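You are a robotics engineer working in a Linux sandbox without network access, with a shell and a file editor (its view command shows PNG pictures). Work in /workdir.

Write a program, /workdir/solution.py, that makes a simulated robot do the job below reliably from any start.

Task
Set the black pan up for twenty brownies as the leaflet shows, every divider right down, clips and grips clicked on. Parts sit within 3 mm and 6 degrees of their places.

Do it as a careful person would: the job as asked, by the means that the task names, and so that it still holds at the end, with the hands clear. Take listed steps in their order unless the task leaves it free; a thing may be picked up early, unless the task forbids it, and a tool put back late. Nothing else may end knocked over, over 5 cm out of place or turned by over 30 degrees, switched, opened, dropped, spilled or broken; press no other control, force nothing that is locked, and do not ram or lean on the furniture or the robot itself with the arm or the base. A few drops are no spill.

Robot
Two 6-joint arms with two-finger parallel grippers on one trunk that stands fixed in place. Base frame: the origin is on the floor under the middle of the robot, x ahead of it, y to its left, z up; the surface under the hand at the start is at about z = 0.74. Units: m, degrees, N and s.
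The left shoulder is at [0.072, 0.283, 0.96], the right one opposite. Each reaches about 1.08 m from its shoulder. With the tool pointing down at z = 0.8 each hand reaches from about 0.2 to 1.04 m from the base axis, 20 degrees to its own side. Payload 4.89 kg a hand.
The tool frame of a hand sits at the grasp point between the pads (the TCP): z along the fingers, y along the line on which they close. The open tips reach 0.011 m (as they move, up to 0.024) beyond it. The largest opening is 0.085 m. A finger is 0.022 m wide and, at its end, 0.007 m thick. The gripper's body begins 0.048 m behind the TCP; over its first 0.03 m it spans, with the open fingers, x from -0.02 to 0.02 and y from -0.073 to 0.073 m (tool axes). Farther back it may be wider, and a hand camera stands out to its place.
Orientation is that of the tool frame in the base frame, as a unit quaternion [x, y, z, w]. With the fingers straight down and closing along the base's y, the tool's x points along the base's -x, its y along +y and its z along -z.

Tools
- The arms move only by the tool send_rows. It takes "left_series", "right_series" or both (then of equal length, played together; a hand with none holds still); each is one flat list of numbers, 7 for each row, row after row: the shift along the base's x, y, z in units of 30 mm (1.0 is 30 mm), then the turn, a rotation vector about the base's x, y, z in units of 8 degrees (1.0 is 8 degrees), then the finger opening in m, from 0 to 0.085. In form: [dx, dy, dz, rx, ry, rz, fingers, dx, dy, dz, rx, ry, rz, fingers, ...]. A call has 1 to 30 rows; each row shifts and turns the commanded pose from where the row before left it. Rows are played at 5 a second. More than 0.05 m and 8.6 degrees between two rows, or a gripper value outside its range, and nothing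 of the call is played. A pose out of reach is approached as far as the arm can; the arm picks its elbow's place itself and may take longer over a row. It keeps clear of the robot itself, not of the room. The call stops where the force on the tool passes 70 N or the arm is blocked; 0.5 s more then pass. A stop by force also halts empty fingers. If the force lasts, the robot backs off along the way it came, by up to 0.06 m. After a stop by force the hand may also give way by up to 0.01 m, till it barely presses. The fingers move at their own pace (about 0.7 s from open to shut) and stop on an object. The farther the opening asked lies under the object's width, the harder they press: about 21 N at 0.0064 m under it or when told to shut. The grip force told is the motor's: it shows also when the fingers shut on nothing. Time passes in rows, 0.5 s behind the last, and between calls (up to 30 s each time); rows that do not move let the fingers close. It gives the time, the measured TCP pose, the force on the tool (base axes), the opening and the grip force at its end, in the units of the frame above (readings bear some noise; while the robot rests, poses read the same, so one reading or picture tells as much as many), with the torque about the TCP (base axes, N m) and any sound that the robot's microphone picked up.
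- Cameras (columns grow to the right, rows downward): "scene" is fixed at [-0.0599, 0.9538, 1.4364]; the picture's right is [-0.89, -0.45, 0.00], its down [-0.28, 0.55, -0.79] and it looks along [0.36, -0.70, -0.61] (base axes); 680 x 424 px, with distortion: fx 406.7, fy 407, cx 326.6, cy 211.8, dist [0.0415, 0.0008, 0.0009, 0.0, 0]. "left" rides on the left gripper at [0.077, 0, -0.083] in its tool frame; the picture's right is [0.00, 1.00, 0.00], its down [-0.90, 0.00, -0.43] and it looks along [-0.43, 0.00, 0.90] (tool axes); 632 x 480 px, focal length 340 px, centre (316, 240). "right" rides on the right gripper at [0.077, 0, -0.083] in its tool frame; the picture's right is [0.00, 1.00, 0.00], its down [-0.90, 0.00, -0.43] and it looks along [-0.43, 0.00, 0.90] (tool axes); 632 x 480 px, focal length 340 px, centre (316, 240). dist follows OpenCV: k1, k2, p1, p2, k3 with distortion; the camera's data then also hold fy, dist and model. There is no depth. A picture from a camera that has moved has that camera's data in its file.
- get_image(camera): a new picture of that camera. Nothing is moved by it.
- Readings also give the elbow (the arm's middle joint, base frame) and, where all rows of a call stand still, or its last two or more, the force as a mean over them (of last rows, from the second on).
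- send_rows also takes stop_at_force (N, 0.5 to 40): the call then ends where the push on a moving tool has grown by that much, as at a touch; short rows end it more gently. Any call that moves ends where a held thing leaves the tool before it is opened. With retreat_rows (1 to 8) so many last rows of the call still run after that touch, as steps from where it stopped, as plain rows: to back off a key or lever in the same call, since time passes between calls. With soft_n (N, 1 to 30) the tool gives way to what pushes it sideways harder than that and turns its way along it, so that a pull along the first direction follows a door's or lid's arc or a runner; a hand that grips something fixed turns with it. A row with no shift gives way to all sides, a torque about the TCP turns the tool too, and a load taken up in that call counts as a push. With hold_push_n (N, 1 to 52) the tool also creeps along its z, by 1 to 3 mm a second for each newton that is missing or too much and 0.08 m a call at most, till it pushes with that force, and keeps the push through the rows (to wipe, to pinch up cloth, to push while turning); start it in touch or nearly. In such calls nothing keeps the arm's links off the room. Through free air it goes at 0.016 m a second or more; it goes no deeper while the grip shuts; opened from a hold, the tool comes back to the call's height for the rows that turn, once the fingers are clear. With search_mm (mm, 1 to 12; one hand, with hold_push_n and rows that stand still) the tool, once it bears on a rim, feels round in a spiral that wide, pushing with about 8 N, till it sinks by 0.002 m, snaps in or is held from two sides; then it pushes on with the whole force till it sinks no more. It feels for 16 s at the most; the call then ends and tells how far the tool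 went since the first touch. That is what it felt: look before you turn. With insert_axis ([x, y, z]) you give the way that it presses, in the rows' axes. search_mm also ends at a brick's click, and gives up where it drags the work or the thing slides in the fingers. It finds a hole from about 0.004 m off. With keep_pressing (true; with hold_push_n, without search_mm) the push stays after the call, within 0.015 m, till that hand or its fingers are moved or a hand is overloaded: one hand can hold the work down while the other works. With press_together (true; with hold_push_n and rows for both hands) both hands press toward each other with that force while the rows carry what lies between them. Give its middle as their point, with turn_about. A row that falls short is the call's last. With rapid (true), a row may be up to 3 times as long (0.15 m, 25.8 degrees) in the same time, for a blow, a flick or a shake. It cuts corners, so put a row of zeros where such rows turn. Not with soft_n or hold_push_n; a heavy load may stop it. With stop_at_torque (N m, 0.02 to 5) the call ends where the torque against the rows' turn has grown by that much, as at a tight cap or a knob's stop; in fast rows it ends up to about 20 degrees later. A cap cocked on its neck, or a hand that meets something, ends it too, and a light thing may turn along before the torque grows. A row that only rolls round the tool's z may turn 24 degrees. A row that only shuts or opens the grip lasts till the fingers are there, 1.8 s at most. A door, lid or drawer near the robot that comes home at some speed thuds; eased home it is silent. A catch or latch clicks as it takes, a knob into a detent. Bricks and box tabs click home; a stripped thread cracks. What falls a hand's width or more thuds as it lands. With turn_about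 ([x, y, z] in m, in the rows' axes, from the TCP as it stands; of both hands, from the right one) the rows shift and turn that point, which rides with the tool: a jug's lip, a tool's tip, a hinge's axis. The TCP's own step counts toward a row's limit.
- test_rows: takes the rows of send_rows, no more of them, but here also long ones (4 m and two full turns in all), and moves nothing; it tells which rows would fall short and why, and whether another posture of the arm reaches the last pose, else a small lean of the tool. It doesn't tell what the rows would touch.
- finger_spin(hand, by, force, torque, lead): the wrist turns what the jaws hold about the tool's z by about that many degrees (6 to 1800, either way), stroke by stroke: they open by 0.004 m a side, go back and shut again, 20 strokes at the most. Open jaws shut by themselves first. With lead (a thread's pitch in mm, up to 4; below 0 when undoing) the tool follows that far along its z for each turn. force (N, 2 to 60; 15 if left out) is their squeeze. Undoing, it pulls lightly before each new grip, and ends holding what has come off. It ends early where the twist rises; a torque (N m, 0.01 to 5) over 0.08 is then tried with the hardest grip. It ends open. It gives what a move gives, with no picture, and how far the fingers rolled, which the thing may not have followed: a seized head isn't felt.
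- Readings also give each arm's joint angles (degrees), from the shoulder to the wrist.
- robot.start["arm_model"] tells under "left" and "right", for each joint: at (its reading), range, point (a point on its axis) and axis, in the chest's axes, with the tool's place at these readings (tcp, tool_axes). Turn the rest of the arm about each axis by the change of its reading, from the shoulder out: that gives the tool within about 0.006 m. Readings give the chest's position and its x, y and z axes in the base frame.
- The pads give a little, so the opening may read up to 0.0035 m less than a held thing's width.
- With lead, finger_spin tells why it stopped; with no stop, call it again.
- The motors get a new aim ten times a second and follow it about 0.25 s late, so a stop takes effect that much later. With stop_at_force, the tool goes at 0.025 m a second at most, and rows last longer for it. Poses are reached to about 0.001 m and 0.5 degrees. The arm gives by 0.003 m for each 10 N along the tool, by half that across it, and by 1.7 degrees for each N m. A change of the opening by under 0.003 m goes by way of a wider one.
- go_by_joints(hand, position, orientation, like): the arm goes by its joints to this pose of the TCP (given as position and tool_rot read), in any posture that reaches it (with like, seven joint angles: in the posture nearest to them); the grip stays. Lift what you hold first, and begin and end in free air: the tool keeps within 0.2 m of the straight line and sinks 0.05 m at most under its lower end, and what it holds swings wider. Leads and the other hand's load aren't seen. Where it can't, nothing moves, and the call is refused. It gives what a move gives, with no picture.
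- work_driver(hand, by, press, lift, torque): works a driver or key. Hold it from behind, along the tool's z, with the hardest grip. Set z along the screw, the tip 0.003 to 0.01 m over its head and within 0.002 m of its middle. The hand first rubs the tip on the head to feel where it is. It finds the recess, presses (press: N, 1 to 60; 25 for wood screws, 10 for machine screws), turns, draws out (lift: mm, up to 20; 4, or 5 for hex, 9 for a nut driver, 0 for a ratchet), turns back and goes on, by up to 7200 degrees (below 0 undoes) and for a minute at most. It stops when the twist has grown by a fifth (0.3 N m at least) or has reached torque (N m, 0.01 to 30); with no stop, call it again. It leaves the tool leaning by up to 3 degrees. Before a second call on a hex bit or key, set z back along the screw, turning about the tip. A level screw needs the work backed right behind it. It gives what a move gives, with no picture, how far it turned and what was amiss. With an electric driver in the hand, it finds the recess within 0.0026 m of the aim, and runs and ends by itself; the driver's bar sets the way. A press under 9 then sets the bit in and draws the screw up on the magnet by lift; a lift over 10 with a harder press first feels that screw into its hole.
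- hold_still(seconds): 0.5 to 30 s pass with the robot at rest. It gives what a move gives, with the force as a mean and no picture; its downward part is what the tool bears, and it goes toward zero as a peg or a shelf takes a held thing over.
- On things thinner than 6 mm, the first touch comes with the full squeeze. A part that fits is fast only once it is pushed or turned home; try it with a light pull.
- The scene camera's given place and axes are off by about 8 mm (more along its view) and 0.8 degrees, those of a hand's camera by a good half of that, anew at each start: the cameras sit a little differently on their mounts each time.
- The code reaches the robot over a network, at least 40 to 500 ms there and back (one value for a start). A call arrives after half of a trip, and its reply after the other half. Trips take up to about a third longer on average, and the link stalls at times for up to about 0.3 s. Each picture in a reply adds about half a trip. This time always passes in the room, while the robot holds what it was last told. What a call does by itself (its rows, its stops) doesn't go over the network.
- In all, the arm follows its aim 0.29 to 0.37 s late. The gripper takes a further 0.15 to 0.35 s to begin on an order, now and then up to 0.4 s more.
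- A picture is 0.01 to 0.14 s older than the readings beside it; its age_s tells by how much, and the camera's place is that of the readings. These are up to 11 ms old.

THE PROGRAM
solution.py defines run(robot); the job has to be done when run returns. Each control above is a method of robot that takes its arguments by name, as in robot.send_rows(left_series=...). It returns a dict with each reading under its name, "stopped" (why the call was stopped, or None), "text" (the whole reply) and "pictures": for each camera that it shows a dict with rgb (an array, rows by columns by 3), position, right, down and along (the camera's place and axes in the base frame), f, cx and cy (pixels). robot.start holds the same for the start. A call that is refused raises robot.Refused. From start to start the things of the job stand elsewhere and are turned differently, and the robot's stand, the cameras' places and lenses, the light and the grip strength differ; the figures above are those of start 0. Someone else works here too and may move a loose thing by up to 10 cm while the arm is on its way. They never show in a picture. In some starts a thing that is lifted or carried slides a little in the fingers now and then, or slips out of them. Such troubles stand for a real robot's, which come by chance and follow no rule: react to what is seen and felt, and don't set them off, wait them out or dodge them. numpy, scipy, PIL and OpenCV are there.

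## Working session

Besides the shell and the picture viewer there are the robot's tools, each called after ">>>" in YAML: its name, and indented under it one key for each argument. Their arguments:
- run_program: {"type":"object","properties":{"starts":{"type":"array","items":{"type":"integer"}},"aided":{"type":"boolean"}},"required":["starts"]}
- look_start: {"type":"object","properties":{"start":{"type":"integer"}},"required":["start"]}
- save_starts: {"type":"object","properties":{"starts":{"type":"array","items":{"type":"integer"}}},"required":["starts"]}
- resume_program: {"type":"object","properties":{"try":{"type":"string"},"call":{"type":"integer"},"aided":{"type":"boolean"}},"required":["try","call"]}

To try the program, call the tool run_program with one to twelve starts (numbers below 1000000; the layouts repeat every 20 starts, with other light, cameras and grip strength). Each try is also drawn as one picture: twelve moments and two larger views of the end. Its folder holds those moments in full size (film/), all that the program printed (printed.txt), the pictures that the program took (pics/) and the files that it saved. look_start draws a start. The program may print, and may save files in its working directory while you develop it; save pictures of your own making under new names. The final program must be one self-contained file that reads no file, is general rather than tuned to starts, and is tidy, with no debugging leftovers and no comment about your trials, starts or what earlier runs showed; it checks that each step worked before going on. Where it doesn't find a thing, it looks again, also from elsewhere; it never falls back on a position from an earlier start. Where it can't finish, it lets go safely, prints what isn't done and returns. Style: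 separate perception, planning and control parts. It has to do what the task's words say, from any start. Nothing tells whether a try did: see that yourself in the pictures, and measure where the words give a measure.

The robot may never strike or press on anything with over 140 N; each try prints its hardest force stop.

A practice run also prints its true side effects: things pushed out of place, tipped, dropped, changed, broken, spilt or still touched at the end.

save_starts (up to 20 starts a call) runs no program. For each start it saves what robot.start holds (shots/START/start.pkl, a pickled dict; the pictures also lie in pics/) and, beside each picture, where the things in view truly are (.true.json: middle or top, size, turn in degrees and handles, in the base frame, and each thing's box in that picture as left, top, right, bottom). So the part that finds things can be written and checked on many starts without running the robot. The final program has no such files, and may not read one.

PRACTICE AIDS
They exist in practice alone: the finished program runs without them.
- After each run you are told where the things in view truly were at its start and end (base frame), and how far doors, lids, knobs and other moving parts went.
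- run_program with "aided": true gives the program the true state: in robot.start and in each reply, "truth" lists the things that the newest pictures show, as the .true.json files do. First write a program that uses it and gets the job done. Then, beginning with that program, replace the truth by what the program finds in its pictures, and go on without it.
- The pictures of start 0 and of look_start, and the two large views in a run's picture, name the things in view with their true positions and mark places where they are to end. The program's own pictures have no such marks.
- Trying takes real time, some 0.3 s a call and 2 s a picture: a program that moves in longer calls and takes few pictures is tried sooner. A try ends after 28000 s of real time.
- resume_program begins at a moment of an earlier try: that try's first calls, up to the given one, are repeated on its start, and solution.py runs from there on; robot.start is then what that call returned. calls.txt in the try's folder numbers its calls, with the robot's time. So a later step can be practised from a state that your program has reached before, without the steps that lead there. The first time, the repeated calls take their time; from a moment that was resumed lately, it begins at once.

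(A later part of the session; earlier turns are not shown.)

```bash
cd /workdir; cat src/c_planning.py
```

```text
# ======================================================================================
# Planning
# ======================================================================================

SIDE = {'left': 1, 'right': -1}
SHOULDER_AXIS = {hand: np.array([0.06, 0.42 * SIDE[hand], 0.96]) for hand in HANDS}
WRIST_IN_TOOL, WRIST_LINK, WRIST_OFFSET = (0, 0, -0.242), 0.1, 0.134
MOST_TURN, MOST_STRETCH, LOWEST_WRIST, OFF_OTHER_SHOULDER = 160, 0.78, TABLE_Z + 0.14, 0.31
APPROACH = 0.04
HEADROOM = 0.025
RELEASE = 0.01
RUN_UP = 7 * MM
HANDS_APART = 6 * MM
MEETING_PLACE = (0.44, 0.0, 1.0)

# The hand, the spot on the table and the heading of the first look over the table, and of a wider one.
TABLE_MIDDLE, TABLE_RADIUS = (0.48, 0.17), 0.55
OVERVIEWS = ((('left', 0.47, 0.5, 0), ('right', 0.45, -0.04, 0)),
             (('right', 0.45, -0.3, 0), ('right', 0.5, 0.1, 80), ('left', 0.45, 0.25, -80), ('left', 0.55, 0.68, 0)))

# The headings, slants and distances from which a camera looks at a thing.
ALL_ROUND = ((-130, 30, 0.34), (-70, 30, 0.34), (0, 0, 0.4), (0, 35, 0.34), (70, 30, 0.34), (130, 30, 0.34))
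CALIBRATION_VIEWS = ((-90, 0, 0.27), (0, 25, 0.36), (90, 12, 0.27), (90, 30, 0.36))
HOLDER_VIEWS = ((0, 20, 0.33), (90, 0, 0.33))
INSPECTION_VIEWS = ((-22, 50, 0.3), (22, 50, 0.3))


class Seat:
    """Where a part belongs in its base.

    `lip` is how far above that it first meets its guides, `drop` how far above it the fingers may let go.
    """

    def __init__(self, shape, base, x, y, z, yaw, lip, drop=0):
        self.shape, self.base, self.lip, self.drop = shape, base, lip * MM, drop * MM
        self.frame = pose(x * MM, y * MM, z * MM, yaw)
        self.part = None

    @property
    def pose(self):
        return self.base.pose @ self.frame

    def holds(self, part):
        return distance(part.pose, self.pose) < 1.5 * MM and angle(nearest_turn(part.pose, self.pose), self.pose) < 1.5


def leaflet_steps(world):
    """The seats in the order in which the leaflet fills them."""
    return ([Seat(INSERT, world.pan, 0, 0, 7, 0, 49.2, drop=5)]
            + [Seat(LONG, world.insert, 0, y, 3, 0, 39 if y else 77, drop=5) for y in LONG_ROWS]
            + [Seat(SHORT, world.insert, x, 0, 3, 90, 40, drop=24) for x in SHORT_ROWS]
            + [Seat(CLIP, world.pan, 0, side * 96.2, 51, 0, 6) for side in (1, -1)]
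            + [Seat(GRIP, world.pan, side * 152.4, 0, 48, 90, 8) for side in (1, -1)])


def holder_slots():
    return [pose(0, y * MM, 8 * MM) for y in HOLDER_ROWS]


def attitude(hand, frame):
    """The tool's lean from straight down (about x and y), the arm's bearing, and the wrist's turn from it."""
    axis = np.cross([0, 0, -1], frame[:3, 2])
    lean = axis / max(np.linalg.norm(axis), 1e-9) * np.arccos(np.clip(-frame[2, 2], -1, 1))
    yaw = heading(twist(np.r_[0, 0, 0, -lean]) @ frame @ FINGERS_DOWN)
    x, y, _ = apply(frame, WRIST_IN_TOOL) - SHOULDER_AXIS[hand]
    bearing = np.degrees(np.arctan2(y, x) + SIDE[hand] * np.arcsin(min(1, WRIST_OFFSET / np.hypot(x, y))))
    return np.r_[np.degrees(lean[:2]), bearing, wrap(yaw - bearing)]


def between(hand, start, goal, stride, swing=7.5):
    """Tool poses from start to goal in even steps, turning the way round that the wrist allows."""
    first, last = (attitude(hand, frame) @ [[1, 0, 0], [0, 1, 0], [0, 0, 1], [0, 0, 1]] for frame in (start, goal))
    count = int(np.ceil(max(distance(start, goal) / stride, np.linalg.norm(last - first) / swing, 1)))
    frames = []
    for share in np.linspace(0, 1, count + 1):
        lean_x, lean_y, yaw = first + (last - first) * share
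        frames.append(twist(np.radians([0, 0, 0, lean_x, lean_y, 0])) @ pose(yaw=yaw) @ FINGERS_DOWN)
        frames[-1][:3, 3] = start[:3, 3] + (goal[:3, 3] - start[:3, 3]) * share
    return frames


def forearm_end(hand, frame):
    """How far ahead of the shoulder and above it the forearm ends."""
    ahead, aside, up = pose(yaw=attitude(hand, frame)[2])[:3, :3].T
    link = np.cross(aside, frame[:3, 2])
    end = apply(frame, WRIST_IN_TOOL) + WRIST_LINK * link / np.linalg.norm(link) - SHOULDER_AXIS[hand]
    return end @ ahead, end @ up


def overreach(hand, frame, margin=0.0):
    """How far the forearm ends beyond the reach of a bent elbow; below zero, how much too near the shoulder."""
    ahead, above = forearm_end(hand, frame)
    return ahead - np.clip(ahead, 0.16 - 0.42 * above + margin, np.sqrt(max(0, MOST_STRETCH ** 2 - above ** 2)))


def within_reach(hand, frame, margin=0.0):
    """The pose, shifted toward the shoulder or away from it as far as the arm needs."""
    return pose(*apply(pose(yaw=attitude(hand, frame)[2]), [-overreach(hand, frame, margin), 0, 0])) @ frame


def strain(hand, frame):
    """How awkward a tool pose is for a hand: about 0 is easy, infinity is impossible."""
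    lean_x, lean_y, _, turn = attitude(hand, frame)
    wrist = apply(frame, WRIST_IN_TOOL)
    height = min(wrist[2], SHOULDER_AXIS[hand][2] + forearm_end(hand, frame)[1])
    crowded = np.linalg.norm(wrist[:2] - SHOULDER_AXIS[hand][:2] * [1, -1]) < OFF_OTHER_SHOULDER
    if abs(turn) > MOST_TURN or overreach(hand, frame, 5 * MM) or height < LOWEST_WRIST or crowded:
        return np.inf
    return (turn / MOST_TURN) ** 2 + (np.hypot(lean_x, lean_y) / 30) ** 2 + 3 * (0.2 - SIDE[hand] * frame[1, 3])


def legs(hand, stops):
    """(start, goal) of the straight moves through the stops, bent outward where they would crowd the shoulder."""
    frames = stops[:1]
    for start, goal in zip(stops, stops[1:]):
        frames += [within_reach(hand, frame, 0.025) for frame in between(hand, start, goal, 0.09, 30)[1:-1]
                   if overreach(hand, frame, 0.01) < 0] + [goal]
    return list(zip(frames, frames[1:]))


def parking(hand):
    return pose(0.42, 0.6 * SIDE[hand], 1.05) @ FINGERS_DOWN


def across(frame):
    """The heading, away from the robot, that runs across a thing's length."""
    return wrap(heading(frame) - 90, 180)


def turned(directions, turn):
    return [(yaw + turn, slant, reach) for yaw, slant, reach in directions]


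def viewpoint(target, yaw, slant, reach):
    """The tool pose whose camera looks at the target along the heading `yaw`, `slant` off the vertical."""
    frame = pose(yaw=yaw, pitch=CAMERA_TILT - slant) @ FINGERS_DOWN
    eye = frame @ CAMERA_IN_TOOL
    frame[:3, 3] = target - eye[:3, 2] * reach - eye[:3, 3]
    return frame


def route(world, hand, start, goal, opening, load=None):
    """Waypoints to the goal: straight if that is free, else up, across at the lowest free height, and down."""
    fingers, carried = gripper_boxes(opening), [load.part] if load else []

    def room(frame):
        result = world.clearance(fingers, frame, *carried)
        return min(result, world.clearance(load.part.shape.boxes, frame @ load.pose, *carried)) if load else result

    def free(first, last):
        frames = (frame for leg in legs(hand, [first, last]) for frame in between(hand, *leg, 0.02, 10))
        return all(room(frame) > HEADROOM for frame in frames)

    if free(start, goal):
        return [goal]
    for level in np.arange(min(start[2, 3], goal[2, 3]), 1.15, 0.01):
        up, over = (within_reach(hand, raised(frame, max(0, level - frame[2, 3]))) for frame in (start, goal))
        if free(up, over):
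            break
    return [frame for frame, end in ((up, start), (over, goal)) if distance(frame, end) > MM] + [goal]


class Grasp:
    """A tool pose in a part's frame. `roll` is how far round the part's length it comes from the top.

    With a `fit_for_work` grasp the part can be set down upright. `grope` is how far the fingertips
    feel on for what a flat part lies on.
    """

    def __init__(self, frame, width, opening, roll, cost, grope):
        self.frame, self.width, self.opening = frame, width, opening
        self.roll, self.cost, self.grope = roll, cost, grope
        self.fit_for_work = roll == 0 and lowest(gripper_boxes(width), frame) > MM

    def holds(self, opening):
        return max(0.45 * self.width, self.width - 4 * MM) < opening < self.width + 2 * MM

    def squared(self, in_hand):
        """The pose of the part in the hand once the pads have centred it and turned it flat."""
        return twist(untwist(in_hand @ self.frame) * [1, 0, 1, 0, 1, 0]) @ inverse(self.frame)


class Load:
    """A part in a hand, with its pose in the tool frame; that is `sure` if it was taken from a known rest."""

    def __init__(self, part, grasp, in_hand):
        self.part, self.grasp, self.pose = part, grasp, in_hand
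        self.sure, self.inspections = False, 0

    def tool_at(self, part_pose):
        return part_pose @ inverse(self.pose)


@functools.lru_cache(maxsize=None)
def grasps(shape):
    """All the ways to take hold of a shape.

    Only the fingertips' corners get a hold on a flat plate's edges, and only away from its notches.
    """
    if shape is INSERT:
        sites = [(pose(side * 117.5 * MM, 0, shape.size[2], yaw=90), 3 * MM, 38 * MM, 0, 0) for side in (1, -1)]
    else:
        sites = []
        for roll, share in itertools.product((0, 90, 180, 270), (0, 0.2, -0.2, 0.3, -0.3, 0.4, -0.4)):
            width, height = shape.size[[2, 1] if roll % 180 else [1, 2]]
            top = pose(*shape.middle) @ pose(roll=roll) @ pose(share * shape.size[0], 0, height / 2)
            sites.append((top, width, height, roll, 12 * abs(share)))
    deepest = {INSERT: 34 * MM, SHORT: 17.5 * MM}.get(shape, 20 * MM)
    leans = (0, 15, -15, 30, -30) + ((60, -60) if shape in BLOCKS else ())
    result = []
    for (top, width, height, roll, cost), lean, flip, (spare, tight) in itertools.product(
            sites, leans, (0, 180), ((18 * MM, 0), (7 * MM, 2))):
        flat = height < 5 * MM
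        depth = min(deepest, height - (0 if flat else 3 * MM) - 11 * MM * abs(np.sin(np.radians(lean))))
        frame = top @ pose(z=-depth, yaw=flip, pitch=lean) @ FINGERS_DOWN @ pose(z=-tip_reach(width))
        corner = apply(frame, [-np.sign(lean) * 11 * MM, 0, tip_reach(width)])
        if not flat or abs(lean) == 30 and np.abs(shape.slits[..., 0] - corner[0]).min() > 3 * MM:
            result.append(Grasp(frame, width, width + spare, roll, cost + tight + abs(lean) / 60, 3.5 * MM * flat))
    return result


def fingers_fit(world, part, tool, grasp, opening, slack=0.0):
    """Whether the hand has room at the tool pose and on its way there; its boxes are a little larger than it is."""
    return all(world.clearance(gripper_boxes(width), tool @ pose(z=-back - grasp.grope), part) > -0.5 * MM - slack
               for width, back in ((grasp.width, 0), (opening, 0), (opening, APPROACH / 2), (opening, APPROACH)))


def cheapest_first(choices):
    """Sorts (cost, ...) tuples, leaving out the impossible ones."""
    return sorted((choice for choice in choices if np.isfinite(choice[0])), key=lambda choice: choice[0])


def possible_picks(world, part, frame):
    """(cost, hand, grasp) for each way in which the part can be taken from above if it lies at this pose."""
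    for grasp in grasps(part.shape):
        tool = frame @ grasp.frame
        if tool[2, 2] < -0.45 and fingers_fit(world, part, tool, grasp, grasp.opening):
            cramped = max(0, 1 - world.room(gripper_boxes(grasp.opening), tool, part) / (4 * MM))
            cost = grasp.cost + 4 * cramped + 0.5 * part.failed_grasps.count(grasp)
            yield from cheapest_first((cost + strain(hand, tool), hand, grasp) for hand in HANDS)


def pick_choices(world, part):
    return cheapest_first(possible_picks(world, part, part.pose))


def sweeps_free(world, part, boxes, frame, shift, margin):
    """Whether the boxes keep the margin from all things but the part, all along a shift."""
    return all(world.room(boxes, pose(*shift * share) @ frame, part) > margin for share in np.linspace(0, 1, 5))


def push_touches(world, part, turn):
    """(cost, tool pose) for shut fingertips just behind the end of a part that is to go along its length."""
    shape, fingers = part.shape, gripper_boxes(0)
    for share, depth, yaw in itertools.product((0.5, 0.25, 0.75), (10 * MM, 5 * MM), range(0, 360, 90)):
        end = apply(part.pose @ pose(yaw=turn), [shape.low[0], 0, share * shape.size[2]])
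        tips = pose(*end, heading(part.pose) + turn) @ pose(-11 * MM - RUN_UP, 0, -depth, yaw)
        tool = tips @ FINGERS_DOWN @ pose(z=-tip_reach(0))
        if all(world.clearance(fingers, raised(tool, height)) > 2 * MM for height in (0, APPROACH / 2, APPROACH)):
            yield 4 * abs(share - 0.5) - 200 * depth, tool


def drag_touches(world, part):
    """(cost, tool pose) for shut fingertips that rest on top of a part."""
    shape, fingers, leans = part.shape, gripper_boxes(0), ((0, 0), (0, 25), (0, 50), (25, 0), (50, 0))
    for share, yaw, (pitch, roll) in itertools.product((0, 0.2, -0.2, 0.4, -0.4), range(0, 360, 30), leans):
        section = np.array([[shape.low, shape.high]]) * [0, 1, 1] + [share * shape.size[0], 0, 0]
        points = apply(part.pose, corners(section)[0])
        tool = pose(*points.mean(0), yaw, pitch, roll) @ FINGERS_DOWN @ pose(z=-tip_reach(0))
        tool = raised(tool, points[:, 2].max() - lowest(fingers, tool))
        if sweeps_free(world, part, fingers, tool, -APPROACH * tool[:3, 2], 3 * MM):
            yield 4 * abs(share), tool


def effort_to_pick(world, part, frame):
    """The cost of the best way to take the part if it lies at this pose; infinity if there is none."""
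    costs = (cost + 3 * (not grasp.fit_for_work) for cost, _, grasp in possible_picks(world, part, frame))
    return min(costs, default=np.inf)


def freeing_shifts(world, part, pushing):
    """(cost, turn from the part's length, shift) that bring it to where it can be taken, even if they fall short.

    What has failed to move the part from about this pose is left out.
    """
    touching = min(0, world.room(part.shape.boxes, part.pose, part)) - MM
    failed = [turn for before, pushed, turn in part.nudges if pushed == pushing and distance(before, part.pose) < 0.01]
    lengths, turns, least = ((0.035, 0.052), (0, 180), 0.9) if pushing else ((0.035, 0.06, 0.1), range(0, 360, 30), 0.6)
    for length, turn in itertools.product(lengths, turns):
        shift = apply(pose(yaw=heading(part.pose) + turn), [length, 0, 0])
        if (turn not in failed and world.on_worktop(part.middle + 1.5 * shift)
                and sweeps_free(world, part, part.shape.boxes, part.pose, shift, touching)):
            effort = max(effort_to_pick(world, part, pose(*shift * share) @ part.pose) for share in (least, 1))
            yield effort + 30 * length, turn, shift


def nudge_choices(world, part):
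    """(pushing, turn, hand, tool pose, stroke) with which shut fingertips can free a part; pushes come before drags."""
    for pushing in (True, False):
        for _, turn, shift in cheapest_first(freeing_shifts(world, part, pushing)):
            stroke = shift * (1 + pushing * RUN_UP / np.linalg.norm(shift))
            touches = push_touches(world, part, turn) if pushing else drag_touches(world, part)
            choices = ((cost + strain(hand, tool), hand, tool) for cost, tool in touches for hand in HANDS)
            for _, hand, tool in cheapest_first(choices)[:24]:
                if sweeps_free(world, part, gripper_boxes(0), tool, stroke, 2 * MM):
                    yield pushing, turn, hand, tool, stroke


def seat_choices(world, hand, load, tool, seat, slack):
    """(cost, turn) for each way round in which a part, so held, can go into its seat."""
    choices, opening = [], load.grasp.width + RELEASE
    for turn in (np.eye(4), HALF_TURN):
        there = load.tool_at(seat.pose @ turn)
        if fingers_fit(world, load.part, raised(there, seat.drop), load.grasp, opening, slack):
            choices.append((strain(hand, there) + angle(tool, there) / 180, turn))
    return cheapest_first(choices)


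def rest_choices(world, hand, load, tool):
    """(cost, pose) for the free places on the table where a held part can be put down."""
    shape, choices = load.part.shape, []
    for x, y, yaw in itertools.product(np.arange(0.28, 0.7, 0.035), np.arange(-0.36, 0.72, 0.035), range(0, 360, 45)):
        frame = pose(x, y, 0, yaw, roll=-load.grasp.roll)
        frame = raised(frame, TABLE_Z - lowest(shape.boxes, frame))
        choices.append((strain(hand, load.tool_at(frame)) + 8 * distance(tool, load.tool_at(frame)), frame))
    return ((cost, frame) for cost, frame in cheapest_first(choices)
            if world.on_worktop(apply(frame, shape.corners)) and world.room(shape.boxes, frame, load.part) > 0.02
            and world.room(gripper_boxes(load.grasp.opening), load.tool_at(frame), load.part) > 0.01)


@functools.lru_cache(maxsize=None)
def second_grasps(shape, grasp):
    """The best few grasps, fit for work, that leave room for a hand that already holds the part."""
    def apart(second):
        return all(gap(gripper_boxes(grasp.opening), grasp.frame @ pose(z=-ours),
                       gripper_boxes(second.opening), second.frame @ pose(z=-theirs)) > HANDS_APART
                   for ours, theirs in ((0, 0), (APPROACH, 0), (0, APPROACH)))

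    roomy = [second for second in grasps(shape) if second.fit_for_work and second.opening > second.width + RELEASE]
    return list(itertools.islice(filter(apart, sorted(roomy, key=lambda second: second.cost)), 8))


def handover_choices(hand, other_hand, shape, grasp):
    """(cost, pose of the part, grasp) with which the other hand can take a part over, both hands from above."""
    choices = []
    for second in second_grasps(shape, grasp):
        leftward = (apply(grasp.frame, [0, 0, -0.2]) - apply(second.frame, [0, 0, -0.2])) * SIDE[hand]
        forward = np.cross(leftward, -grasp.frame[:3, 2] - second.frame[:3, 2])
        if np.linalg.norm(forward) > 0.05:
            axes = np.array([forward, leftward, np.cross(forward, leftward)])
            held = pose(*-shape.middle)
            held[:3] = axes / np.linalg.norm(axes, axis=1, keepdims=True) @ held[:3]
            for yaw in (0, 35, -35):
                frame = pose(*MEETING_PLACE, yaw) @ held
                effort = strain(hand, frame @ grasp.frame) + strain(other_hand, frame @ second.frame)
                choices.append((2 * second.cost + effort + abs(yaw) / 50, frame, second))
    return cheapest_first(choices)


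def tipped(home, shape, end, offset, pitch, roll):
    """A pose off `home` in which one lower corner, at the end +1 or -1, is the lowest point.

    offset: that corner's shift toward its end, toward its side, and up.
    """
    corner = pose(end * shape.high[0], shape.high[1])
    return home @ pose(end * offset[0], *offset[1:]) @ corner @ pose(pitch=end * pitch, roll=-roll) @ inverse(corner)
```

```bash
cd /workdir; cat src/d_control.py
```

```text
# ======================================================================================
# Control
# ======================================================================================

WIDE_OPEN = 0.085
ROW_SHIFT, ROW_TURN, MOST_ROWS = 0.03, 8, 30


class Setback(Exception):
    """A step didn't work; the job looks again and retries."""


class Arm:
    """One arm with its gripper and camera. `readings` is shared with the other arm."""

    def __init__(self, robot, hand, readings, world):
        self.robot, self.hand, self.readings, self.world = robot, hand, readings, world
        self.camera, self.other, self.load = Camera(), None, None
        self.asked = min(WIDE_OPEN, self.opening)
        self.sounds, self.dropped = '', False

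    @property
    def pose(self):
        frame = pose(*self.readings[self.hand + '_position'])
        frame[:3, :3] = Rotation.from_quat(self.readings[self.hand + '_tool_rot']).as_matrix()
        return frame

    @property
    def opening(self):
        return self.readings[self.hand + '_opening']

    @property
    def load_askew(self):
        """Whether the part has tipped in the fingers, which prises them open."""
        return self.opening > self.load.grasp.width + MM

    def _rows(self, frames):
        steps = [(b[:3, 3] - a[:3, 3], np.degrees(untwist(b @ inverse(a))[3:])) for a, b in zip(frames, frames[1:])]
        return [[*shift / ROW_SHIFT, *turn / ROW_TURN, self.asked] for shift, turn in steps]

    def _series(self, rows):
        return {self.hand + '_series': [float(value) for row in rows for value in row]}

    def _send(self, rows, **options):
        """Plays the rows and tells whether they were stopped."""
        stopped = None
        while rows and not stopped:
            reply = self.robot.send_rows(**self._series(rows[:MOST_ROWS]), **options)
            self.readings.update(reply)
            self.sounds += str(reply.get('heard') or '')
            stopped, rows = reply['stopped'], rows[MOST_ROWS:]
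        self.dropped = 'left the tool' in (stopped or '')
        self._track_load()
        return bool(stopped)

    def _track_load(self):
        if self.load:
            part = self.load.part
            self.world.put(part, self.pose @ self.load.pose)
            if self.dropped or not self.load.grasp.holds(min(self.opening, self.load.grasp.width)):
                self.load, part.lost = None, True
                raise Setback(f'the {part.shape.name} slipped out of the fingers')

    def check_load(self):
        """Makes sure that the part is still in the fingers."""
        self._send(self._rows([self.pose] * 2))

    def reaches(self, *goals):
        """Whether the tool can pass through these poses, one after the other."""
        rows = [row for leg in legs(self.hand, [self.pose, *goals])
                for row in self._rows(between(self.hand, *leg, 0.4, 70))]
        try:
            return 'fall short' not in self.robot.test_rows(**self._series(rows))['text']
        except self.robot.Refused:
            return False

    def move(self, goal, stride=0.03, still=0):
        """Goes straight to the goal through free air."""
        if self._send(self._rows(between(self.hand, self.pose, goal, stride) + [goal] * still)) and self.dropped:
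            self._send(self._rows(between(self.hand, self.pose, goal, stride) + [goal] * still))
        if distance(self.pose, goal) > 0.012 or angle(self.pose, goal) > 4:
            raise Setback(f'the {self.hand} hand fell short of its goal')

    def way_to(self, goal):
        """Waypoints that lead round whatever is in the way; None if the arm cannot follow them."""
        way = route(self.world, self.hand, self.pose, goal, max(self.asked, self.opening), self.load)
        return way if self.reaches(*way) else None

    def carry_warily(self, goal):
        """Carries a load that can sag in short stretches, and sets it down where it does so or meets something."""
        for frame in between(self.hand, self.pose, goal, 0.04, 15)[1:]:
            touched = self._send(self._rows(between(self.hand, self.pose, frame, 5 * MM, 2)), stop_at_force=2.5)
            if touched or self.load_askew:
                part = self.set_down()
                raise Setback(f'the {part.shape.name} has shifted in the fingers')

    def follow(self, way, still=0):
        for _, frame in legs(self.hand, [self.pose, *way]):
            if self.load and self.load.part.shape is INSERT:
                self.carry_warily(frame)
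            self.move(frame, 0.025 if self.load else 0.035, still if frame is way[-1] else 0)

    def travel(self, goal, still=0):
        way = self.way_to(goal)
        if way is None:
            raise Setback(f'the {self.hand} hand has no way to its goal')
        self.follow(way, still)

    def settle(self, goal):
        """Closes in on a near goal till the readings agree with it."""
        for _ in range(3):
            if distance(self.pose, goal) < 0.8 * MM and angle(self.pose, goal) < 0.3:
                return
            self._send(self._rows(between(self.hand, self.pose, goal, 5 * MM, 1.5) + [goal]), soft_n=30)

    def feel(self, goal, force, stride=4 * MM, give=30):
        """Goes slowly toward the goal, giving way sideways above `give`. Tells whether a touch stopped it."""
        frames = between(self.hand, self.pose, goal, stride, 1.5)
        return self._send(self._rows(frames), stop_at_force=force, soft_n=give)

    def push(self, start, shift):
        """Lowers the fingertips behind a part and pushes it along, unless it resists."""
        self.feel(start, 3)
        self.feel(pose(*shift) @ self.pose, 5)
        self.move(pose(*-RUN_UP * shift / np.linalg.norm(shift)) @ self.pose)

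    def drag(self, start, shift):
        """Lowers the fingertips on a part and shifts them while they press on it lightly."""
        self.feel(raised(start, 3 * MM), 3)
        self.feel(raised(start, -8 * MM), 4, stride=MM)
        frames = [self.pose] * 4 + between(self.hand, self.pose, pose(*shift) @ self.pose, 4 * MM)
        self._send(self._rows(frames), hold_push_n=5, soft_n=15)
        self.move(raised(self.pose, 8 * MM))

    def grip(self, opening):
        self.asked = float(opening)
        self._send(self._rows([self.pose] * 2))

    def grasp(self, part, grasp):
        """Goes to a part and shuts the fingers on it. Gives it as a load; None if they didn't get it."""
        tool = part.pose @ grasp.frame
        self.asked = grasp.opening
        self.travel(tool @ pose(z=-APPROACH))
        self.settle(tool @ pose(z=-APPROACH + 5 * MM))
        if grasp.grope:
            self.feel(tool @ pose(z=-2 * grasp.grope), 5)
            self.feel(tool @ pose(z=grasp.grope), 3, stride=MM)
        else:
            self.feel(tool, 5)
        if distance(self.pose, tool) > 3 * MM + grasp.grope:
            return None
        tool = self.pose
        self.grip(grasp.width - 7 * MM if grasp.grope else 0)
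        if not grasp.holds(self.opening):
            return None
        load = Load(part, grasp, grasp.squared(inverse(tool) @ part.pose))
        self.world.put(part, self.pose @ load.pose)
        return load

    def withdraw(self, opening, length=APPROACH):
        """Opens the fingers and draws them back."""
        self.grip(opening)
        self.move(self.pose @ pose(z=-length), 0.015)

    def let_go(self):
        """Releases the part and gives it."""
        load, self.load = self.load, None
        self.withdraw(load.grasp.width + RELEASE)
        return load.part

    def set_down(self):
        """Lowers the part on the spot till it rests, releases it and gives it; it has to be looked for then."""
        self.feel(raised(self.pose, TABLE_Z + 0.03 - self.pose[2, 3]), 4, give=2)
        part = self.let_go()
        part.lost = True
        return part

    def park(self):
        if distance(self.pose, parking(self.hand)) > 0.02:
            self.travel(parking(self.hand))

    def alone(self):
        """This arm, with the other one out of its way."""
        self.other.park()
        return self

    def look(self):
        reply = self.robot.get_image(camera=self.hand)
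        self.readings.update(reply)
        return View(self.camera, reply['pictures'][self.hand], self.pose[:3, 3], self.opening,
                    (self.other.pose, gripper_boxes(self.other.opening)))
```

```bash
cd /workdir; cat src/e_job.py
```

```text
# ======================================================================================
# The job
# ======================================================================================

ATTEMPTS, MOST_INSPECTIONS = 12, 3
TRIES = np.array([(0, 0), (0, 1.3), (0, -1.3), (1.5, 0), (-1.5, 0), (0, 2.6), (0, -2.6)]) * MM
HOVER = 14 * MM
END_PLAY, GRASP_PLAY = 1 * MM, 2 * MM


class Lookout:
    """Takes the pictures and keeps the world's poses up to date."""

    def __init__(self, world, arms, seats):
        self.world, self.arms, self.seats = world, arms, seats

    def free_arm(self, place):
        """An arm with nothing in its hand, on the place's side if possible, with the other one parked."""
        arm = min(self.arms.values(), key=lambda arm: (arm.load is not None, SIDE[arm.hand] * (0.05 - place[1])))
        return arm.alone()

    def aim(self, arm, target, yaws, slant, reach):
        """Turns the camera on the target along the first heading that the arm can take; tells whether it could."""
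        arm.asked = arm.asked if arm.load else WIDE_OPEN
        for extra, yaw in itertools.product((0, 0.07), yaws):
            tool = viewpoint(target, yaw, slant, reach + extra)
            if np.isfinite(strain(arm.hand, tool)) and self.world.clearance(gripper_boxes(WIDE_OPEN), tool) > 0.03:
                way = arm.way_to(tool)
                if way:
                    arm.follow(way, still=2)
                    return True
        return False

    def look_round(self, arm, target, directions):
        """Views of the target from those of the (heading, slant, distance) that the arm can take."""
        return [arm.look() for yaw, slant, reach in directions if self.aim(arm, target, [yaw], slant, reach)]

    def overview(self, spots):
        views = []
        for hand, x, y, yaw in spots:
            arm = self.arms[hand].other if self.arms[hand].load else self.arms[hand]
            views += self.look_round(arm.alone(), np.array([x, y, TABLE_Z]), [(yaw, 0, 0.48)])
        return views

    def correct(self, views, thing):
        """Corrects the pose of a thing that stands on the table or in its base; tells whether it shows there."""
        play = IN_ITS_BASE if thing.on else STANDING
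        result = best_fit(views, thing.shape, thing.pose, play, self.world.others(thing))
        if result.holds():
            self.world.put(thing, result.pose)
        return result.holds()

    def refit(self, views, thing):
        if not self.correct(views, thing):
            self.lose(thing)

    def confirm(self, views, thing):
        """Makes sure that whatever the views show of a thing is where it should be."""
        result = fit(views, thing.shape, thing.pose, BARELY, self.world.others(thing), reaches=(4, 3, 2))
        if result.count >= 25 and result.support < 0.25:
            self.lose(thing)

    def lose(self, thing):
        thing.lost, thing.on = True, None
        raise Setback(f'the {thing.shape.name} is not where it was')

    def spot(self, views, thing, centre, radius, fallen=False):
        """Searches the views for a thing that stands on the table, or has fallen; tells whether it shows."""
        if fallen:
            seats = [seat.pose for seat in self.seats if seat.shape is thing.shape and seat.base.known]
            frame = any_pose(views, self.world, thing, centre, radius, seats)
        else:
            frame = standing_pose(views, self.world, thing, centre, radius)
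        if frame is not None:
            self.world.put(thing, frame if thing.pose is None else nearest_turn(frame, thing.pose))
        return frame is not None

    def find_near(self, thing, turn):
        """Looks for a thing from all round its last place; `turn` varies the viewpoints."""
        place, fallen = np.r_[thing.middle[:2], TABLE_Z + 0.025], thing.shape not in (PAN, HOLDER)
        views = self.look_round(self.free_arm(place), place, turned(ALL_ROUND, turn))
        for base in (self.world.pan, self.world.holder):
            if base.known and np.linalg.norm(base.middle - place) < 0.22:
                self.correct(views, base)
        return any(self.spot(views, thing, place, radius, fallen) for radius in (0.12, 0.22))

    def find(self, thing):
        """Looks for a lost thing, first round its last place and then all over the table."""
        thing.searches += 1
        turn = wrap(23 * (thing.searches - 1), 60)
        if thing.pose is not None and self.find_near(thing, turn):
            return
        views = []
        for spots in OVERVIEWS:
            views += self.overview(spots)
            if self.spot(views, thing, TABLE_MIDDLE, TABLE_RADIUS, thing.shape not in (PAN, HOLDER)):
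                thing.lost = True
                if self.find_near(thing, turn + 15):
                    return
        raise Setback(f'the {thing.shape.name} is nowhere to be seen')

    def calibrate(self):
        """Finds the pan and fits both cameras' mounts to views of it from all sides. Gives all the views."""
        overviews = []
        for spots in OVERVIEWS:
            overviews += self.overview(spots)
            for _, rough in search(overviews, PAN, standing_poses(overviews, PAN, TABLE_MIDDLE, 0.3), number=3)[:1]:
                middle = apply(rough.pose, PAN.middle)
                directions = turned(CALIBRATION_VIEWS, across(rough.pose))
                views = [view for hand in ('right', 'left')
                         for view in self.look_round(self.arms[hand].alone(), middle, directions)]
                result = fit(views + overviews, PAN, rough.pose, reaches=FROM_AFAR, calibrate=True)
                if result.holds(0.85):
                    self.world.put(self.world.pan, result.pose)
                    return overviews, views
                for arm in self.arms.values():
                    arm.camera.mount = np.eye(4)
        raise Setback('the pan is nowhere to be seen')

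    def survey(self):
        """Finds everything that the job needs, and the leaflet that it has to keep clear of."""
        world = self.world
        overviews, close_views = self.calibrate()
        frame = leaflet_pose(overviews[1:2] + close_views[1::2])
        if frame is not None:
            world.put(world.leaflet, frame)
        for thing in world.things:
            if thing.lost and thing.shape in (HOLDER, INSERT, *BLOCKS):
                if not self.spot(overviews, thing, TABLE_MIDDLE, TABLE_RADIUS):
                    self.find(thing)
        self.read_holder()
        world.note_worktop()

    def read_holder(self):
        """Notes which slots hold the brass dividers and which the steel ones."""
        world, holder = self.world, self.world.holder
        views = self.look_round(self.free_arm(holder.middle), holder.middle, turned(HOLDER_VIEWS, across(holder.pose)))
        self.refit(views, holder)
        slots = sorted((holder.pose @ slot for slot in holder_slots()), key=lambda slot: brassiness(views, slot))
        for divider, slot in zip([thing for thing in world.things if thing.shape in DIVIDERS], slots):
            world.put(divider, slot)
            divider.on = holder
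        self.refit(views, holder)

    def review_pan(self, arm):
        """Measures the pan and the insert in it from above, and gives the views."""
        pan, insert = self.world.pan, self.world.insert
        if not self.aim(arm, pan.middle, [across(pan.pose) + turn for turn in (0, 90, -90)], 5, 0.3):
            raise Setback('the pan cannot be seen from above')
        views = [arm.look()]
        self.refit(views, pan)
        if insert.on is pan:
            self.correct(views, insert)
        return views

    def inspect(self, arm):
        """Shows a held divider to the other hand's camera, to learn how it sits in the fingers."""
        load = arm.load
        shown = [pose(*MEETING_PLACE, yaw) @ pose(*-load.part.shape.middle) for yaw in (0, 180)]
        shown = min(shown, key=lambda frame: strain(arm.hand, load.tool_at(frame)))
        arm.alone().travel(load.tool_at(shown), still=2)
        views = self.look_round(arm.other, load.part.middle, turned(INSPECTION_VIEWS, 90 * SIDE[arm.hand]))
        arm.alone()
        self.correct_load(views, arm)

    def correct_load(self, views, arm):
        """Learns from the other hand's views how a part sits in the fingers."""
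        arm.check_load()
        load = arm.load
        play = IN_THE_FINGERS[[0, 2, 1, 3, 5, 4]] if load.grasp.roll % 180 else IN_THE_FINGERS
        result = best_fit(views, load.part.shape, load.part.pose, play, self.world.others(load.part))
        if result.holds(0.5):
            load.pose = load.grasp.squared(inverse(arm.pose) @ result.pose)
            self.world.put(load.part, arm.pose @ load.pose)


class Job:
    def __init__(self, robot):
        self.world, readings = World(), dict(robot.start)
        left, right = (Arm(robot, hand, readings, self.world) for hand in HANDS)
        left.other, right.other = right, left
        self.arms = {'left': left, 'right': right}
        self.seats = leaflet_steps(self.world)
        self.lookout = Lookout(self.world, self.arms, self.seats)

    @property
    def loaded_arm(self):
        return next((arm for arm in self.arms.values() if arm.load), None)

    # Taking ----------------------------------------------------------------------------

    def choose(self, seat):
        """The free part for a seat: one that has strayed goes first, else the nearest."""
        taken = [other.part for other in self.seats]
        free = [thing for thing in self.world.things if thing.shape is seat.shape and thing not in taken]
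        return min(free, key=lambda thing: (thing.on is not None, distance(thing.pose, seat.pose)))

    def way_in(self, arm, load, seat, *via):
        """The way round in which the arm can bring its load into the seat; None if it cannot."""
        slack = GRASP_PLAY if load is arm.load else 0
        for _, turn in seat_choices(self.world, arm.hand, load, via[-1] if via else arm.pose, seat, slack):
            there = load.tool_at(seat.pose @ turn)
            if arm.alone().reaches(*via, raised(there, 0.1), there):
                return turn
        return None

    def fetch(self, part, seat=None):
        """Gets a part into a hand with a grasp that is fit for work, and for the seat if one is given."""
        choices = pick_choices(self.world, part)

        def way_there(grasp):
            tool = part.pose @ grasp.frame
            return raised(tool, 0.08), tool, raised(tool, 0.08)

        for _, hand, grasp in [choice for choice in choices if choice[2].fit_for_work][:30]:
            arm, load, way = self.arms[hand], Load(part, grasp, inverse(grasp.frame)), way_there(grasp)
            if arm.alone().reaches(*way) if seat is None else self.way_in(arm, load, seat, *way) is not None:
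                self.pick(arm, part, grasp)
                return arm
        relays = [(cost + more, self.arms[hand], grasp, frame, second) for cost, hand, grasp in choices[:60]
                  for more, frame, second in handover_choices(hand, self.arms[hand].other.hand, part.shape, grasp)[:2]]
        for _, arm, grasp, frame, second in cheapest_first(relays)[:30]:
            if arm.alone().reaches(*way_there(grasp), frame @ grasp.frame) and arm.other.reaches(frame @ second.frame):
                self.pick(arm, part, grasp)
                self.hand_over(arm, frame, second)
                return arm.other
        self.nudge(part)
        self.lookout.lose(part)

    def nudge(self, part):
        """Pushes or drags a part that is hemmed in into the open."""
        for pushing, turn, hand, tool, shift in itertools.islice(nudge_choices(self.world, part), 60):
            arm, before = self.arms[hand], tool @ pose(z=-APPROACH)
            if arm.alone().reaches(raised(before, 0.08), tool, pose(*shift) @ tool):
                part.nudges.append((part.pose, pushing, turn))
                arm.asked = 0
                arm.travel(before)
                (arm.push if pushing else arm.drag)(tool, shift)
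                arm.withdraw(0)
                self.world.put(part, pose(*shift) @ part.pose)
                return

    def pick(self, arm, part, grasp):
        lookout, witness = self.lookout, part.on or part
        at_rest = witness.shape not in DIVIDERS and standing(witness.pose)
        yaw, reach = heading(part.pose @ grasp.frame @ FINGERS_DOWN), 0.19 if witness.shape in BLOCKS else 0.33
        if at_rest and lookout.aim(arm, witness.middle, [yaw, 0, yaw + 180], 10, reach):
            lookout.refit([arm.look()], witness)
        try:
            load = arm.grasp(part, grasp)
            if load is None:
                lookout.lose(part)
            if at_rest:
                lookout.confirm([arm.look()], witness)
        except Setback:
            part.failed_grasps.append(grasp)
            arm.withdraw(grasp.opening)
            raise
        load.sure, part.on, arm.load = at_rest, None, load
        arm.feel(raised(arm.pose, 0.02), 15)

    def hand_over(self, giver, frame, grasp):
        """Holds the part out at a pose, where the other hand takes it with the grasp."""
        taker, part = giver.other, giver.load.part
        giver.travel(giver.load.tool_at(frame))
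        taker.asked = grasp.opening
        taker.travel(part.pose @ grasp.frame @ pose(z=-0.12), still=2)
        if part.shape in BLOCKS:
            self.lookout.correct_load([taker.look()], giver)
        load = taker.grasp(part, grasp)
        if load is None:
            taker.withdraw(grasp.opening, 0.12)
            giver.check_load()
            raise Setback(f'the {part.shape.name} could not be handed over')
        opening, giver.load, taker.load = giver.load.grasp.opening, None, load
        giver.withdraw(opening, 0.12)

    def put_down(self, arm):
        """Sets whatever the arm holds on a free place on the table."""
        load = arm.load
        for _, frame in itertools.islice(rest_choices(self.world, arm.hand, load, arm.pose), 30):
            tool = load.tool_at(frame)
            if arm.alone().reaches(raised(tool, 0.1), tool):
                arm.travel(raised(tool, 2 * HOVER))
                arm.feel(raised(tool, -8 * MM), 4 if load.part.shape is INSERT else 3, stride=2 * MM)
                arm.let_go().lost = True
                return
        raise Setback(f'there is no place to put the {load.part.shape.name} down')

    # Seating ---------------------------------------------------------------------------

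    def height_left(self, arm, home):
        return (inverse(home) @ arm.pose @ arm.load.pose)[2, 3]

    def gauge(self, arm, seat, home):
        """Learns how far the insert has slid in the fingers by touching the pan's rim with the held end."""
        load = arm.load
        over_rim = home @ pose(np.sign(load.grasp.frame[0, 3]) * 6 * MM, 0, seat.lip)
        arm.settle(load.tool_at(raised(over_rim, 2 * HOVER)))
        if arm.feel(load.tool_at(raised(over_rim, -HOVER)), 4, stride=2 * MM):
            load.pose = load.pose @ pose(z=seat.lip - self.height_left(arm, home))

    def lean_in(self, arm, seat, home):
        """Dips one end in, the insert's by a corner, feels for the wall at that end, levels the part and lowers it."""
        load, shape = arm.load, seat.shape
        end = -1 if load.grasp.frame[0, 3] > 0 else 1
        roll, aside = (3, 2.5 * MM) if shape is INSERT else (0, 0)
        dipped, short = seat.lip - 5 * MM, (2 if load.sure else 3.5) * MM

        def tool(offset, pitch=5, roll=0):
            return load.tool_at(tipped(home, shape, end, offset, pitch, roll))

        if shape is INSERT:
            self.gauge(arm, seat, home)
        arm.settle(tool((-short, -aside, seat.lip + HOVER), roll=roll))
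        if arm.feel(tool((-short, -aside, dipped), roll=roll), 2, stride=2 * MM):
            return False
        if aside:
            arm.feel(tool((-short, 0.8 * aside, dipped), roll=roll), 3, stride=1.5 * MM)
            if arm.feel(tool((-short, 0.8 * aside, dipped)), 2, stride=2 * MM):
                return False
        arm.feel(tool((6 * MM, 0, dipped)), 2.2, stride=0.6 * MM)
        corner = apply(inverse(home) @ arm.pose @ load.pose, [end * shape.high[0], 0, 0])
        shift = end * corner[0] - shape.high[0] + 0.2 * MM
        if arm.feel(tool((shift, 0, dipped), pitch=0), 3, stride=2 * MM):
            return False
        bottom = tool((shift, 0, -4 * MM), pitch=0)
        arm.feel(bottom, 4, give=2)
        rubbing = shape is INSERT and 6 * MM < self.height_left(arm, home) < seat.lip - 12 * MM
        if rubbing:
            arm.feel(bottom, 8, give=2)
        return self.height_left(arm, home) < 13 * MM

    def centre_insert(self, arm, home):
        """Draws the insert off the pan's wall to the middle, by means of a long divider that is held in its slots."""
        insert = self.world.insert.pose
        centred = nearest_turn(self.seats[0].pose, insert) @ inverse(insert) @ home
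        centred = raised(centred, self.height_left(arm, home) + 0.5 * MM)
        side = np.sign((inverse(centred) @ arm.load.part.pose)[0, 3])
        for along in (-side * END_PLAY, 0):
            arm.feel(arm.load.tool_at(centred @ pose(along)), 5, stride=MM)

    def slot_in(self, arm, seat, home):
        """Lowers a short divider till the fingers stand on the long ones; it drops the rest when let go."""
        arm.settle(arm.load.tool_at(raised(home, seat.lip + HOVER)))
        arm.feel(arm.load.tool_at(raised(home, 14 * MM)), 4, give=2)
        return self.height_left(arm, home) < 28 * MM

    def click_on(self, arm, seat, home):
        """Presses a clip or a grip on till it snaps; where no snap is heard, a light pull tells."""
        arm.settle(arm.load.tool_at(raised(home, seat.lip + HOVER)))
        arm.sounds = ''
        arm.feel(arm.load.tool_at(raised(home, -8 * MM)), 9, stride=2 * MM, give=2)
        if 'snap' in arm.sounds:
            return True
        arm.feel(raised(arm.pose, 2 * MM), 15)
        return arm.feel(raised(arm.pose, 8 * MM), 4, stride=MM)

    def press_down(self, arm, seat):
        """Presses on a part with the shut fingers; tells whether it is right down."""
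        tool = nearest_turn(seat.pose @ pose(z=seat.shape.size[2] + tip_reach(0)) @ FINGERS_DOWN, arm.pose)
        if not np.isfinite(strain(arm.hand, tool)):
            tool = tool @ HALF_TURN
        aside = np.linalg.norm((arm.pose - tool)[:2, 3])
        if aside > 4 * MM or distance(arm.pose, tool) > 2 * APPROACH or angle(arm.pose, tool) > 5:
            arm.travel(raised(tool, APPROACH / 2))
        arm.grip(0)
        arm.feel(raised(tool, -4 * MM), 6 if seat.shape in DIVIDERS else 9, give=2)
        height = arm.pose[2, 3] - tool[2, 3]
        arm.move(raised(arm.pose, APPROACH))
        return abs(height) < 2.2 * MM

    def place(self, arm, seat):
        load, turn = arm.load, self.way_in(arm, arm.load, seat)
        if turn is None:
            self.put_down(arm)
            raise Setback(f'the {seat.shape.name} cannot be put in as it is held')
        home = seat.pose @ turn
        method = {INSERT: self.lean_in, LONG: self.lean_in, SHORT: self.slot_in}.get(seat.shape, self.click_on)
        arm.travel(load.tool_at(raised(home, seat.lip + 2 * HOVER)), still=2)
        self.lookout.confirm([arm.look()], self.world.pan)
        for offset in TRIES:
            if arm.load_askew:
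                break
            if method(arm, seat, home @ pose(*offset)):
                if seat.shape is LONG:
                    self.centre_insert(arm, home @ pose(*offset))
                self.world.put(arm.let_go(), home)
                return
            arm.feel(raised(arm.pose, max(0, seat.lip + HOVER - self.height_left(arm, home))), 8)
        if arm.load_askew:
            arm.set_down()
        else:
            arm.feel(raised(arm.pose, 0.05), 8)
        raise Setback(f'the {seat.shape.name} does not go in')

    def fill(self, seat):
        """Brings a part into its seat and makes sure of it."""
        arm = self.loaded_arm
        part = arm.load.part if arm else self.choose(seat)
        fell_in = arm is None and seat.holds(part)
        if fell_in:
            arm = self.lookout.free_arm(part.middle)
        else:
            arm = arm or self.fetch(part, seat if part.shape in DIVIDERS or standing(part.pose) else None)
            if not arm.load.sure:
                self.remeasure(arm)
            self.place(arm, seat)
        if (part.shape in DIVIDERS or fell_in and part.shape in BLOCKS) and not self.press_down(arm, seat):
            self.lookout.lose(part)
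        part.on = seat.base
        views = self.lookout.review_pan(arm)
        self.lookout.confirm(views, part)
        seat.part = part

    # Recovering ------------------------------------------------------------------------

    def remeasure(self, arm):
        """Learns how a part sits in the hand: a well held divider is inspected, anything else is taken afresh."""
        load = arm.load
        if load.part.shape in DIVIDERS and load.grasp.fit_for_work and load.inspections < MOST_INSPECTIONS:
            load.inspections += 1
            self.lookout.inspect(arm)
        else:
            self.put_down(arm)
            raise Setback(f'the {load.part.shape.name} has to be taken afresh')

    def recover(self):
        """After a setback: finds what is lost and measures the pan again."""
        for thing in self.world.things:
            if thing.lost and thing is not self.world.leaflet:
                self.lookout.find(thing)
        if self.loaded_arm:
            self.loaded_arm.load.sure = False
        self.lookout.review_pan(self.lookout.free_arm(self.world.pan.middle))

    def attempt(self, step, *arguments, recover=None):
        """Runs a step till it works, or gives up; tells which."""
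        for count in range(ATTEMPTS):
            try:
                if count and recover:
                    recover()
                step(*arguments)
                return True
            except Setback as setback:
                print('Setback:', setback)
        return False

    def check_all(self):
        """Looks at the finished pan; a part that doesn't show in its seat is seen to again."""
        views = self.lookout.review_pan(self.lookout.free_arm(self.world.pan.middle))
        for seat in self.seats:
            try:
                if seat.part is None:
                    self.fill(seat)
                else:
                    self.lookout.confirm(views, seat.part)
            except Setback:
                seat.part = None
                raise

    def leave(self):
        """Frees the hands and takes them clear of the work."""
        if self.loaded_arm:
            self.put_down(self.loaded_arm)
        for arm in self.arms.values():
            arm.park()

    def run(self):
        done = (self.attempt(self.lookout.survey)
                and all(self.attempt(self.fill, seat, recover=self.recover) for seat in self.seats)
                and self.attempt(self.check_all, recover=self.recover))
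        self.attempt(self.leave)
        missing = [seat.shape.name for seat in self.seats if seat.part is None]
        print('The pan is set up.' if done else 'Not done: ' + (', '.join(missing) or 'the last check'))


def run(robot):
    Job(robot).run()
```

```bash
cd /workdir; ls runs/051_start609 runs/051_start609/film | head -120 | tr '\n' ' '; echo; grep -n "" runs/051_start609/calls.txt | awk -F'[ :]+' '{print}' | sed -n 1,3p; grep -n -i "outside\|force" runs/051_start609/calls.txt | head -20; cat runs/051_start609/printed.txt | head -50; cat dev/lv.py; cat dev/x_drop2.py
```

```text
runs/051_start609: 001.pkl 001.png 002.pkl 002.png 003.pkl 003.png 004.pkl 004.png 005.pkl 005.png 006.pkl 006.png 007.pkl 007.png 008.pkl 008.png 009.pkl 009.png 010.pkl 010.png 011.pkl 011.png 012.pkl 012.png 013.pkl 013.png 014.pkl 014.png 015.pkl 015.png 016.pkl 016.png 017.pkl 017.png 018.pkl 018.png 019.pkl 019.png 020.pkl 020.png 021.pkl 021.png 022.pkl 022.png 023.pkl 023.png 024.pkl 024.png 025.pkl 025.png 026.pkl 026.png 027.pkl 027.png 028.pkl 028.png 029.pkl 029.png 030.pkl 030.png 031.pkl 031.png 032.pkl 032.png 033.pkl 033.png 034.pkl 034.png 035.pkl 035.png 036.pkl 036.png 037.pkl 037.png 038.pkl 038.png 039.pkl 039.png 040.pkl 040.png 041.pkl 041.png 042.pkl 042.png 043.pkl 043.png 044.pkl 044.png 045.pkl 045.png 046.pkl 046.png 047.pkl 047.png 048.pkl 048.png 049.pkl 049.png 050.pkl 050.png 051.pkl 051.png 052.pkl 052.png 053.pkl 053.png 054.pkl 054.png 055.pkl 055.png 056.pkl 056.png 057.pkl 057.png 058.pkl 058.png 059.pkl 059.png 060.pkl 
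1:1 0.1 s test_rows
2:2 3.4 s send_rows
3:3 3.5 s test_rows
Setback: injected drop
Setback: injected drop
Setback: the long divider is not where it was
Setback: the right hand fell short of its goal
Setback: the right hand fell short of its goal
Setback: injected drop
Setback: injected drop
Setback: the short divider slipped out of the fingers
Setback: the short divider is nowhere to be seen
Setback: the short divider is nowhere to be seen
Setback: the short divider is nowhere to be seen
Setback: the short divider is nowhere to be seen
Setback: the short divider is nowhere to be seen
Setback: the short divider is nowhere to be seen
Setback: the short divider is nowhere to be seen
Setback: the short divider is nowhere to be seen
Setback: the short divider is nowhere to be seen
Setback: the short divider is nowhere to be seen
False
# load views saved by the harness
import pickle,glob,time,sys,os
for f in ('a_geometry','b_perception','c_planning'): exec(open('/workdir/src/%s.py'%f).read())
np.set_printoptions(precision=2,suppress=True,linewidth=200)
SH={s.name:s for s in globals().values() if isinstance(s,Shape)}
def lv(d,n,cams=None):
    d=d if d.startswith('/') else '/workdir/runs/'+d
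    p=pickle.load(open('%s/%03d.pkl'%(d,n),'rb')); rgb=cv2.imread('%s/%03d.png'%(d,n))[...,::-1]
    cam=(cams or {}).get(p['hand'])
    if cam is None:
        cam=Camera(); cam.mount,cam.white=p['mount'],p['white']
        if cams is not None: cams[p['hand']]=cam
    v=View(cam,dict(p['pic'],rgb=rgb),p['tcp'],p['opening'],p['other']); v.raw=rgb; v.truth=p['truth']; v.hand=p['hand']; v.name='%s/%d'%(d.split('/')[-1],n)
    w=World()
    for t,(name,fr,lost,on) in zip(w.things,p['world']): t.pose,t.lost,t.on=fr,lost,(None if on is None else w.things[on])
    v.world=w; return v
def draw(v,items,z=1,gam=0.8,others=()):
    im=cv2.resize((255*(v.raw[...,::-1]/255.)**gam).astype(np.uint8),None,fx=z,fy=z,interpolation=cv2.INTER_CUBIC)
    for shape,T in items:
        _,px,n=contour(v,shape,T,others)
        for q in px: cv2.circle(im,tuple(((q+0.5)*z*16-8).astype(int)),10,(255,0,255),-1,cv2.LINE_AA,4)
    im=im[::-1,::-1].copy(); cv2.putText(im,v.name,(200,14),0,0.5,(255,0,0),1); return im
def sheet(ims,cols,name='/workdir/dev/v.png'):
    H=max(i.shape[0] for i in ims); W=max(i.shape[1] for i in ims)
    ims=[cv2.copyMakeBorder(i,0,H-i.shape[0]+2,0,W-i.shape[1]+2,0) for i in ims]
    while len(ims)%cols: ims.append(ims[0]*0)
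    cv2.imwrite(name,np.vstack([np.hstack(ims[i:i+cols]) for i in range(0,len(ims),cols)]))
def true(v,name): return [t for t in v.truth if name in t['name']]

_place0 = Job.place
_V = {}
def _place(self, arm, seat):
    i = self.seats.index(seat)
    if i not in _V: return _place0(self, arm, seat)
    share = _V.pop(i); load = arm.load; turn = self.way_in(arm, load, seat)
    goal = load.tool_at(raised(seat.pose @ turn, seat.lip + 0.028))
    way = [arm.pose] + route(self.world, arm.hand, arm.pose, goal, 0.002, load)
    frames = [arm.pose] + [f for a, b in zip(way, way[1:]) for f in between(arm.hand, a, b, 0.02)[1:] + [b]]
    k = max(1, int(share * len(frames))); frames = (frames + [goal] * 3)[:k + 4]
    rows = arm._rows(frames)
    for r in rows[max(0, k - 2):]: r[6] = load.grasp.width + 0.008
    arm.load = None; arm._send(rows); arm.asked = rows[-1][6]; arm.grip(arm.asked)
    self.world.put(load.part, arm.pose @ load.pose); load.part.lost = True
    log('DROP', load.part.shape.name, 'share %.2f' % share, load.part.middle * 1000)
    raise Setback('injected drop')
Job.place = _place
def experiment(job, robot):
    rng = np.random.default_rng(int(robot.start['pictures']['left']['rgb'].astype(np.int64).sum() % 100003))
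    for i in range(1, 8): _V[i] = rng.uniform(0.0, 0.35) if rng.random() < 0.6 else rng.uniform(0.35, 1)
    print(job.attempt(job.lookout.survey) and all(job.attempt(job.fill, seat, recover=job.recover) for seat in job.seats[:8]))
```

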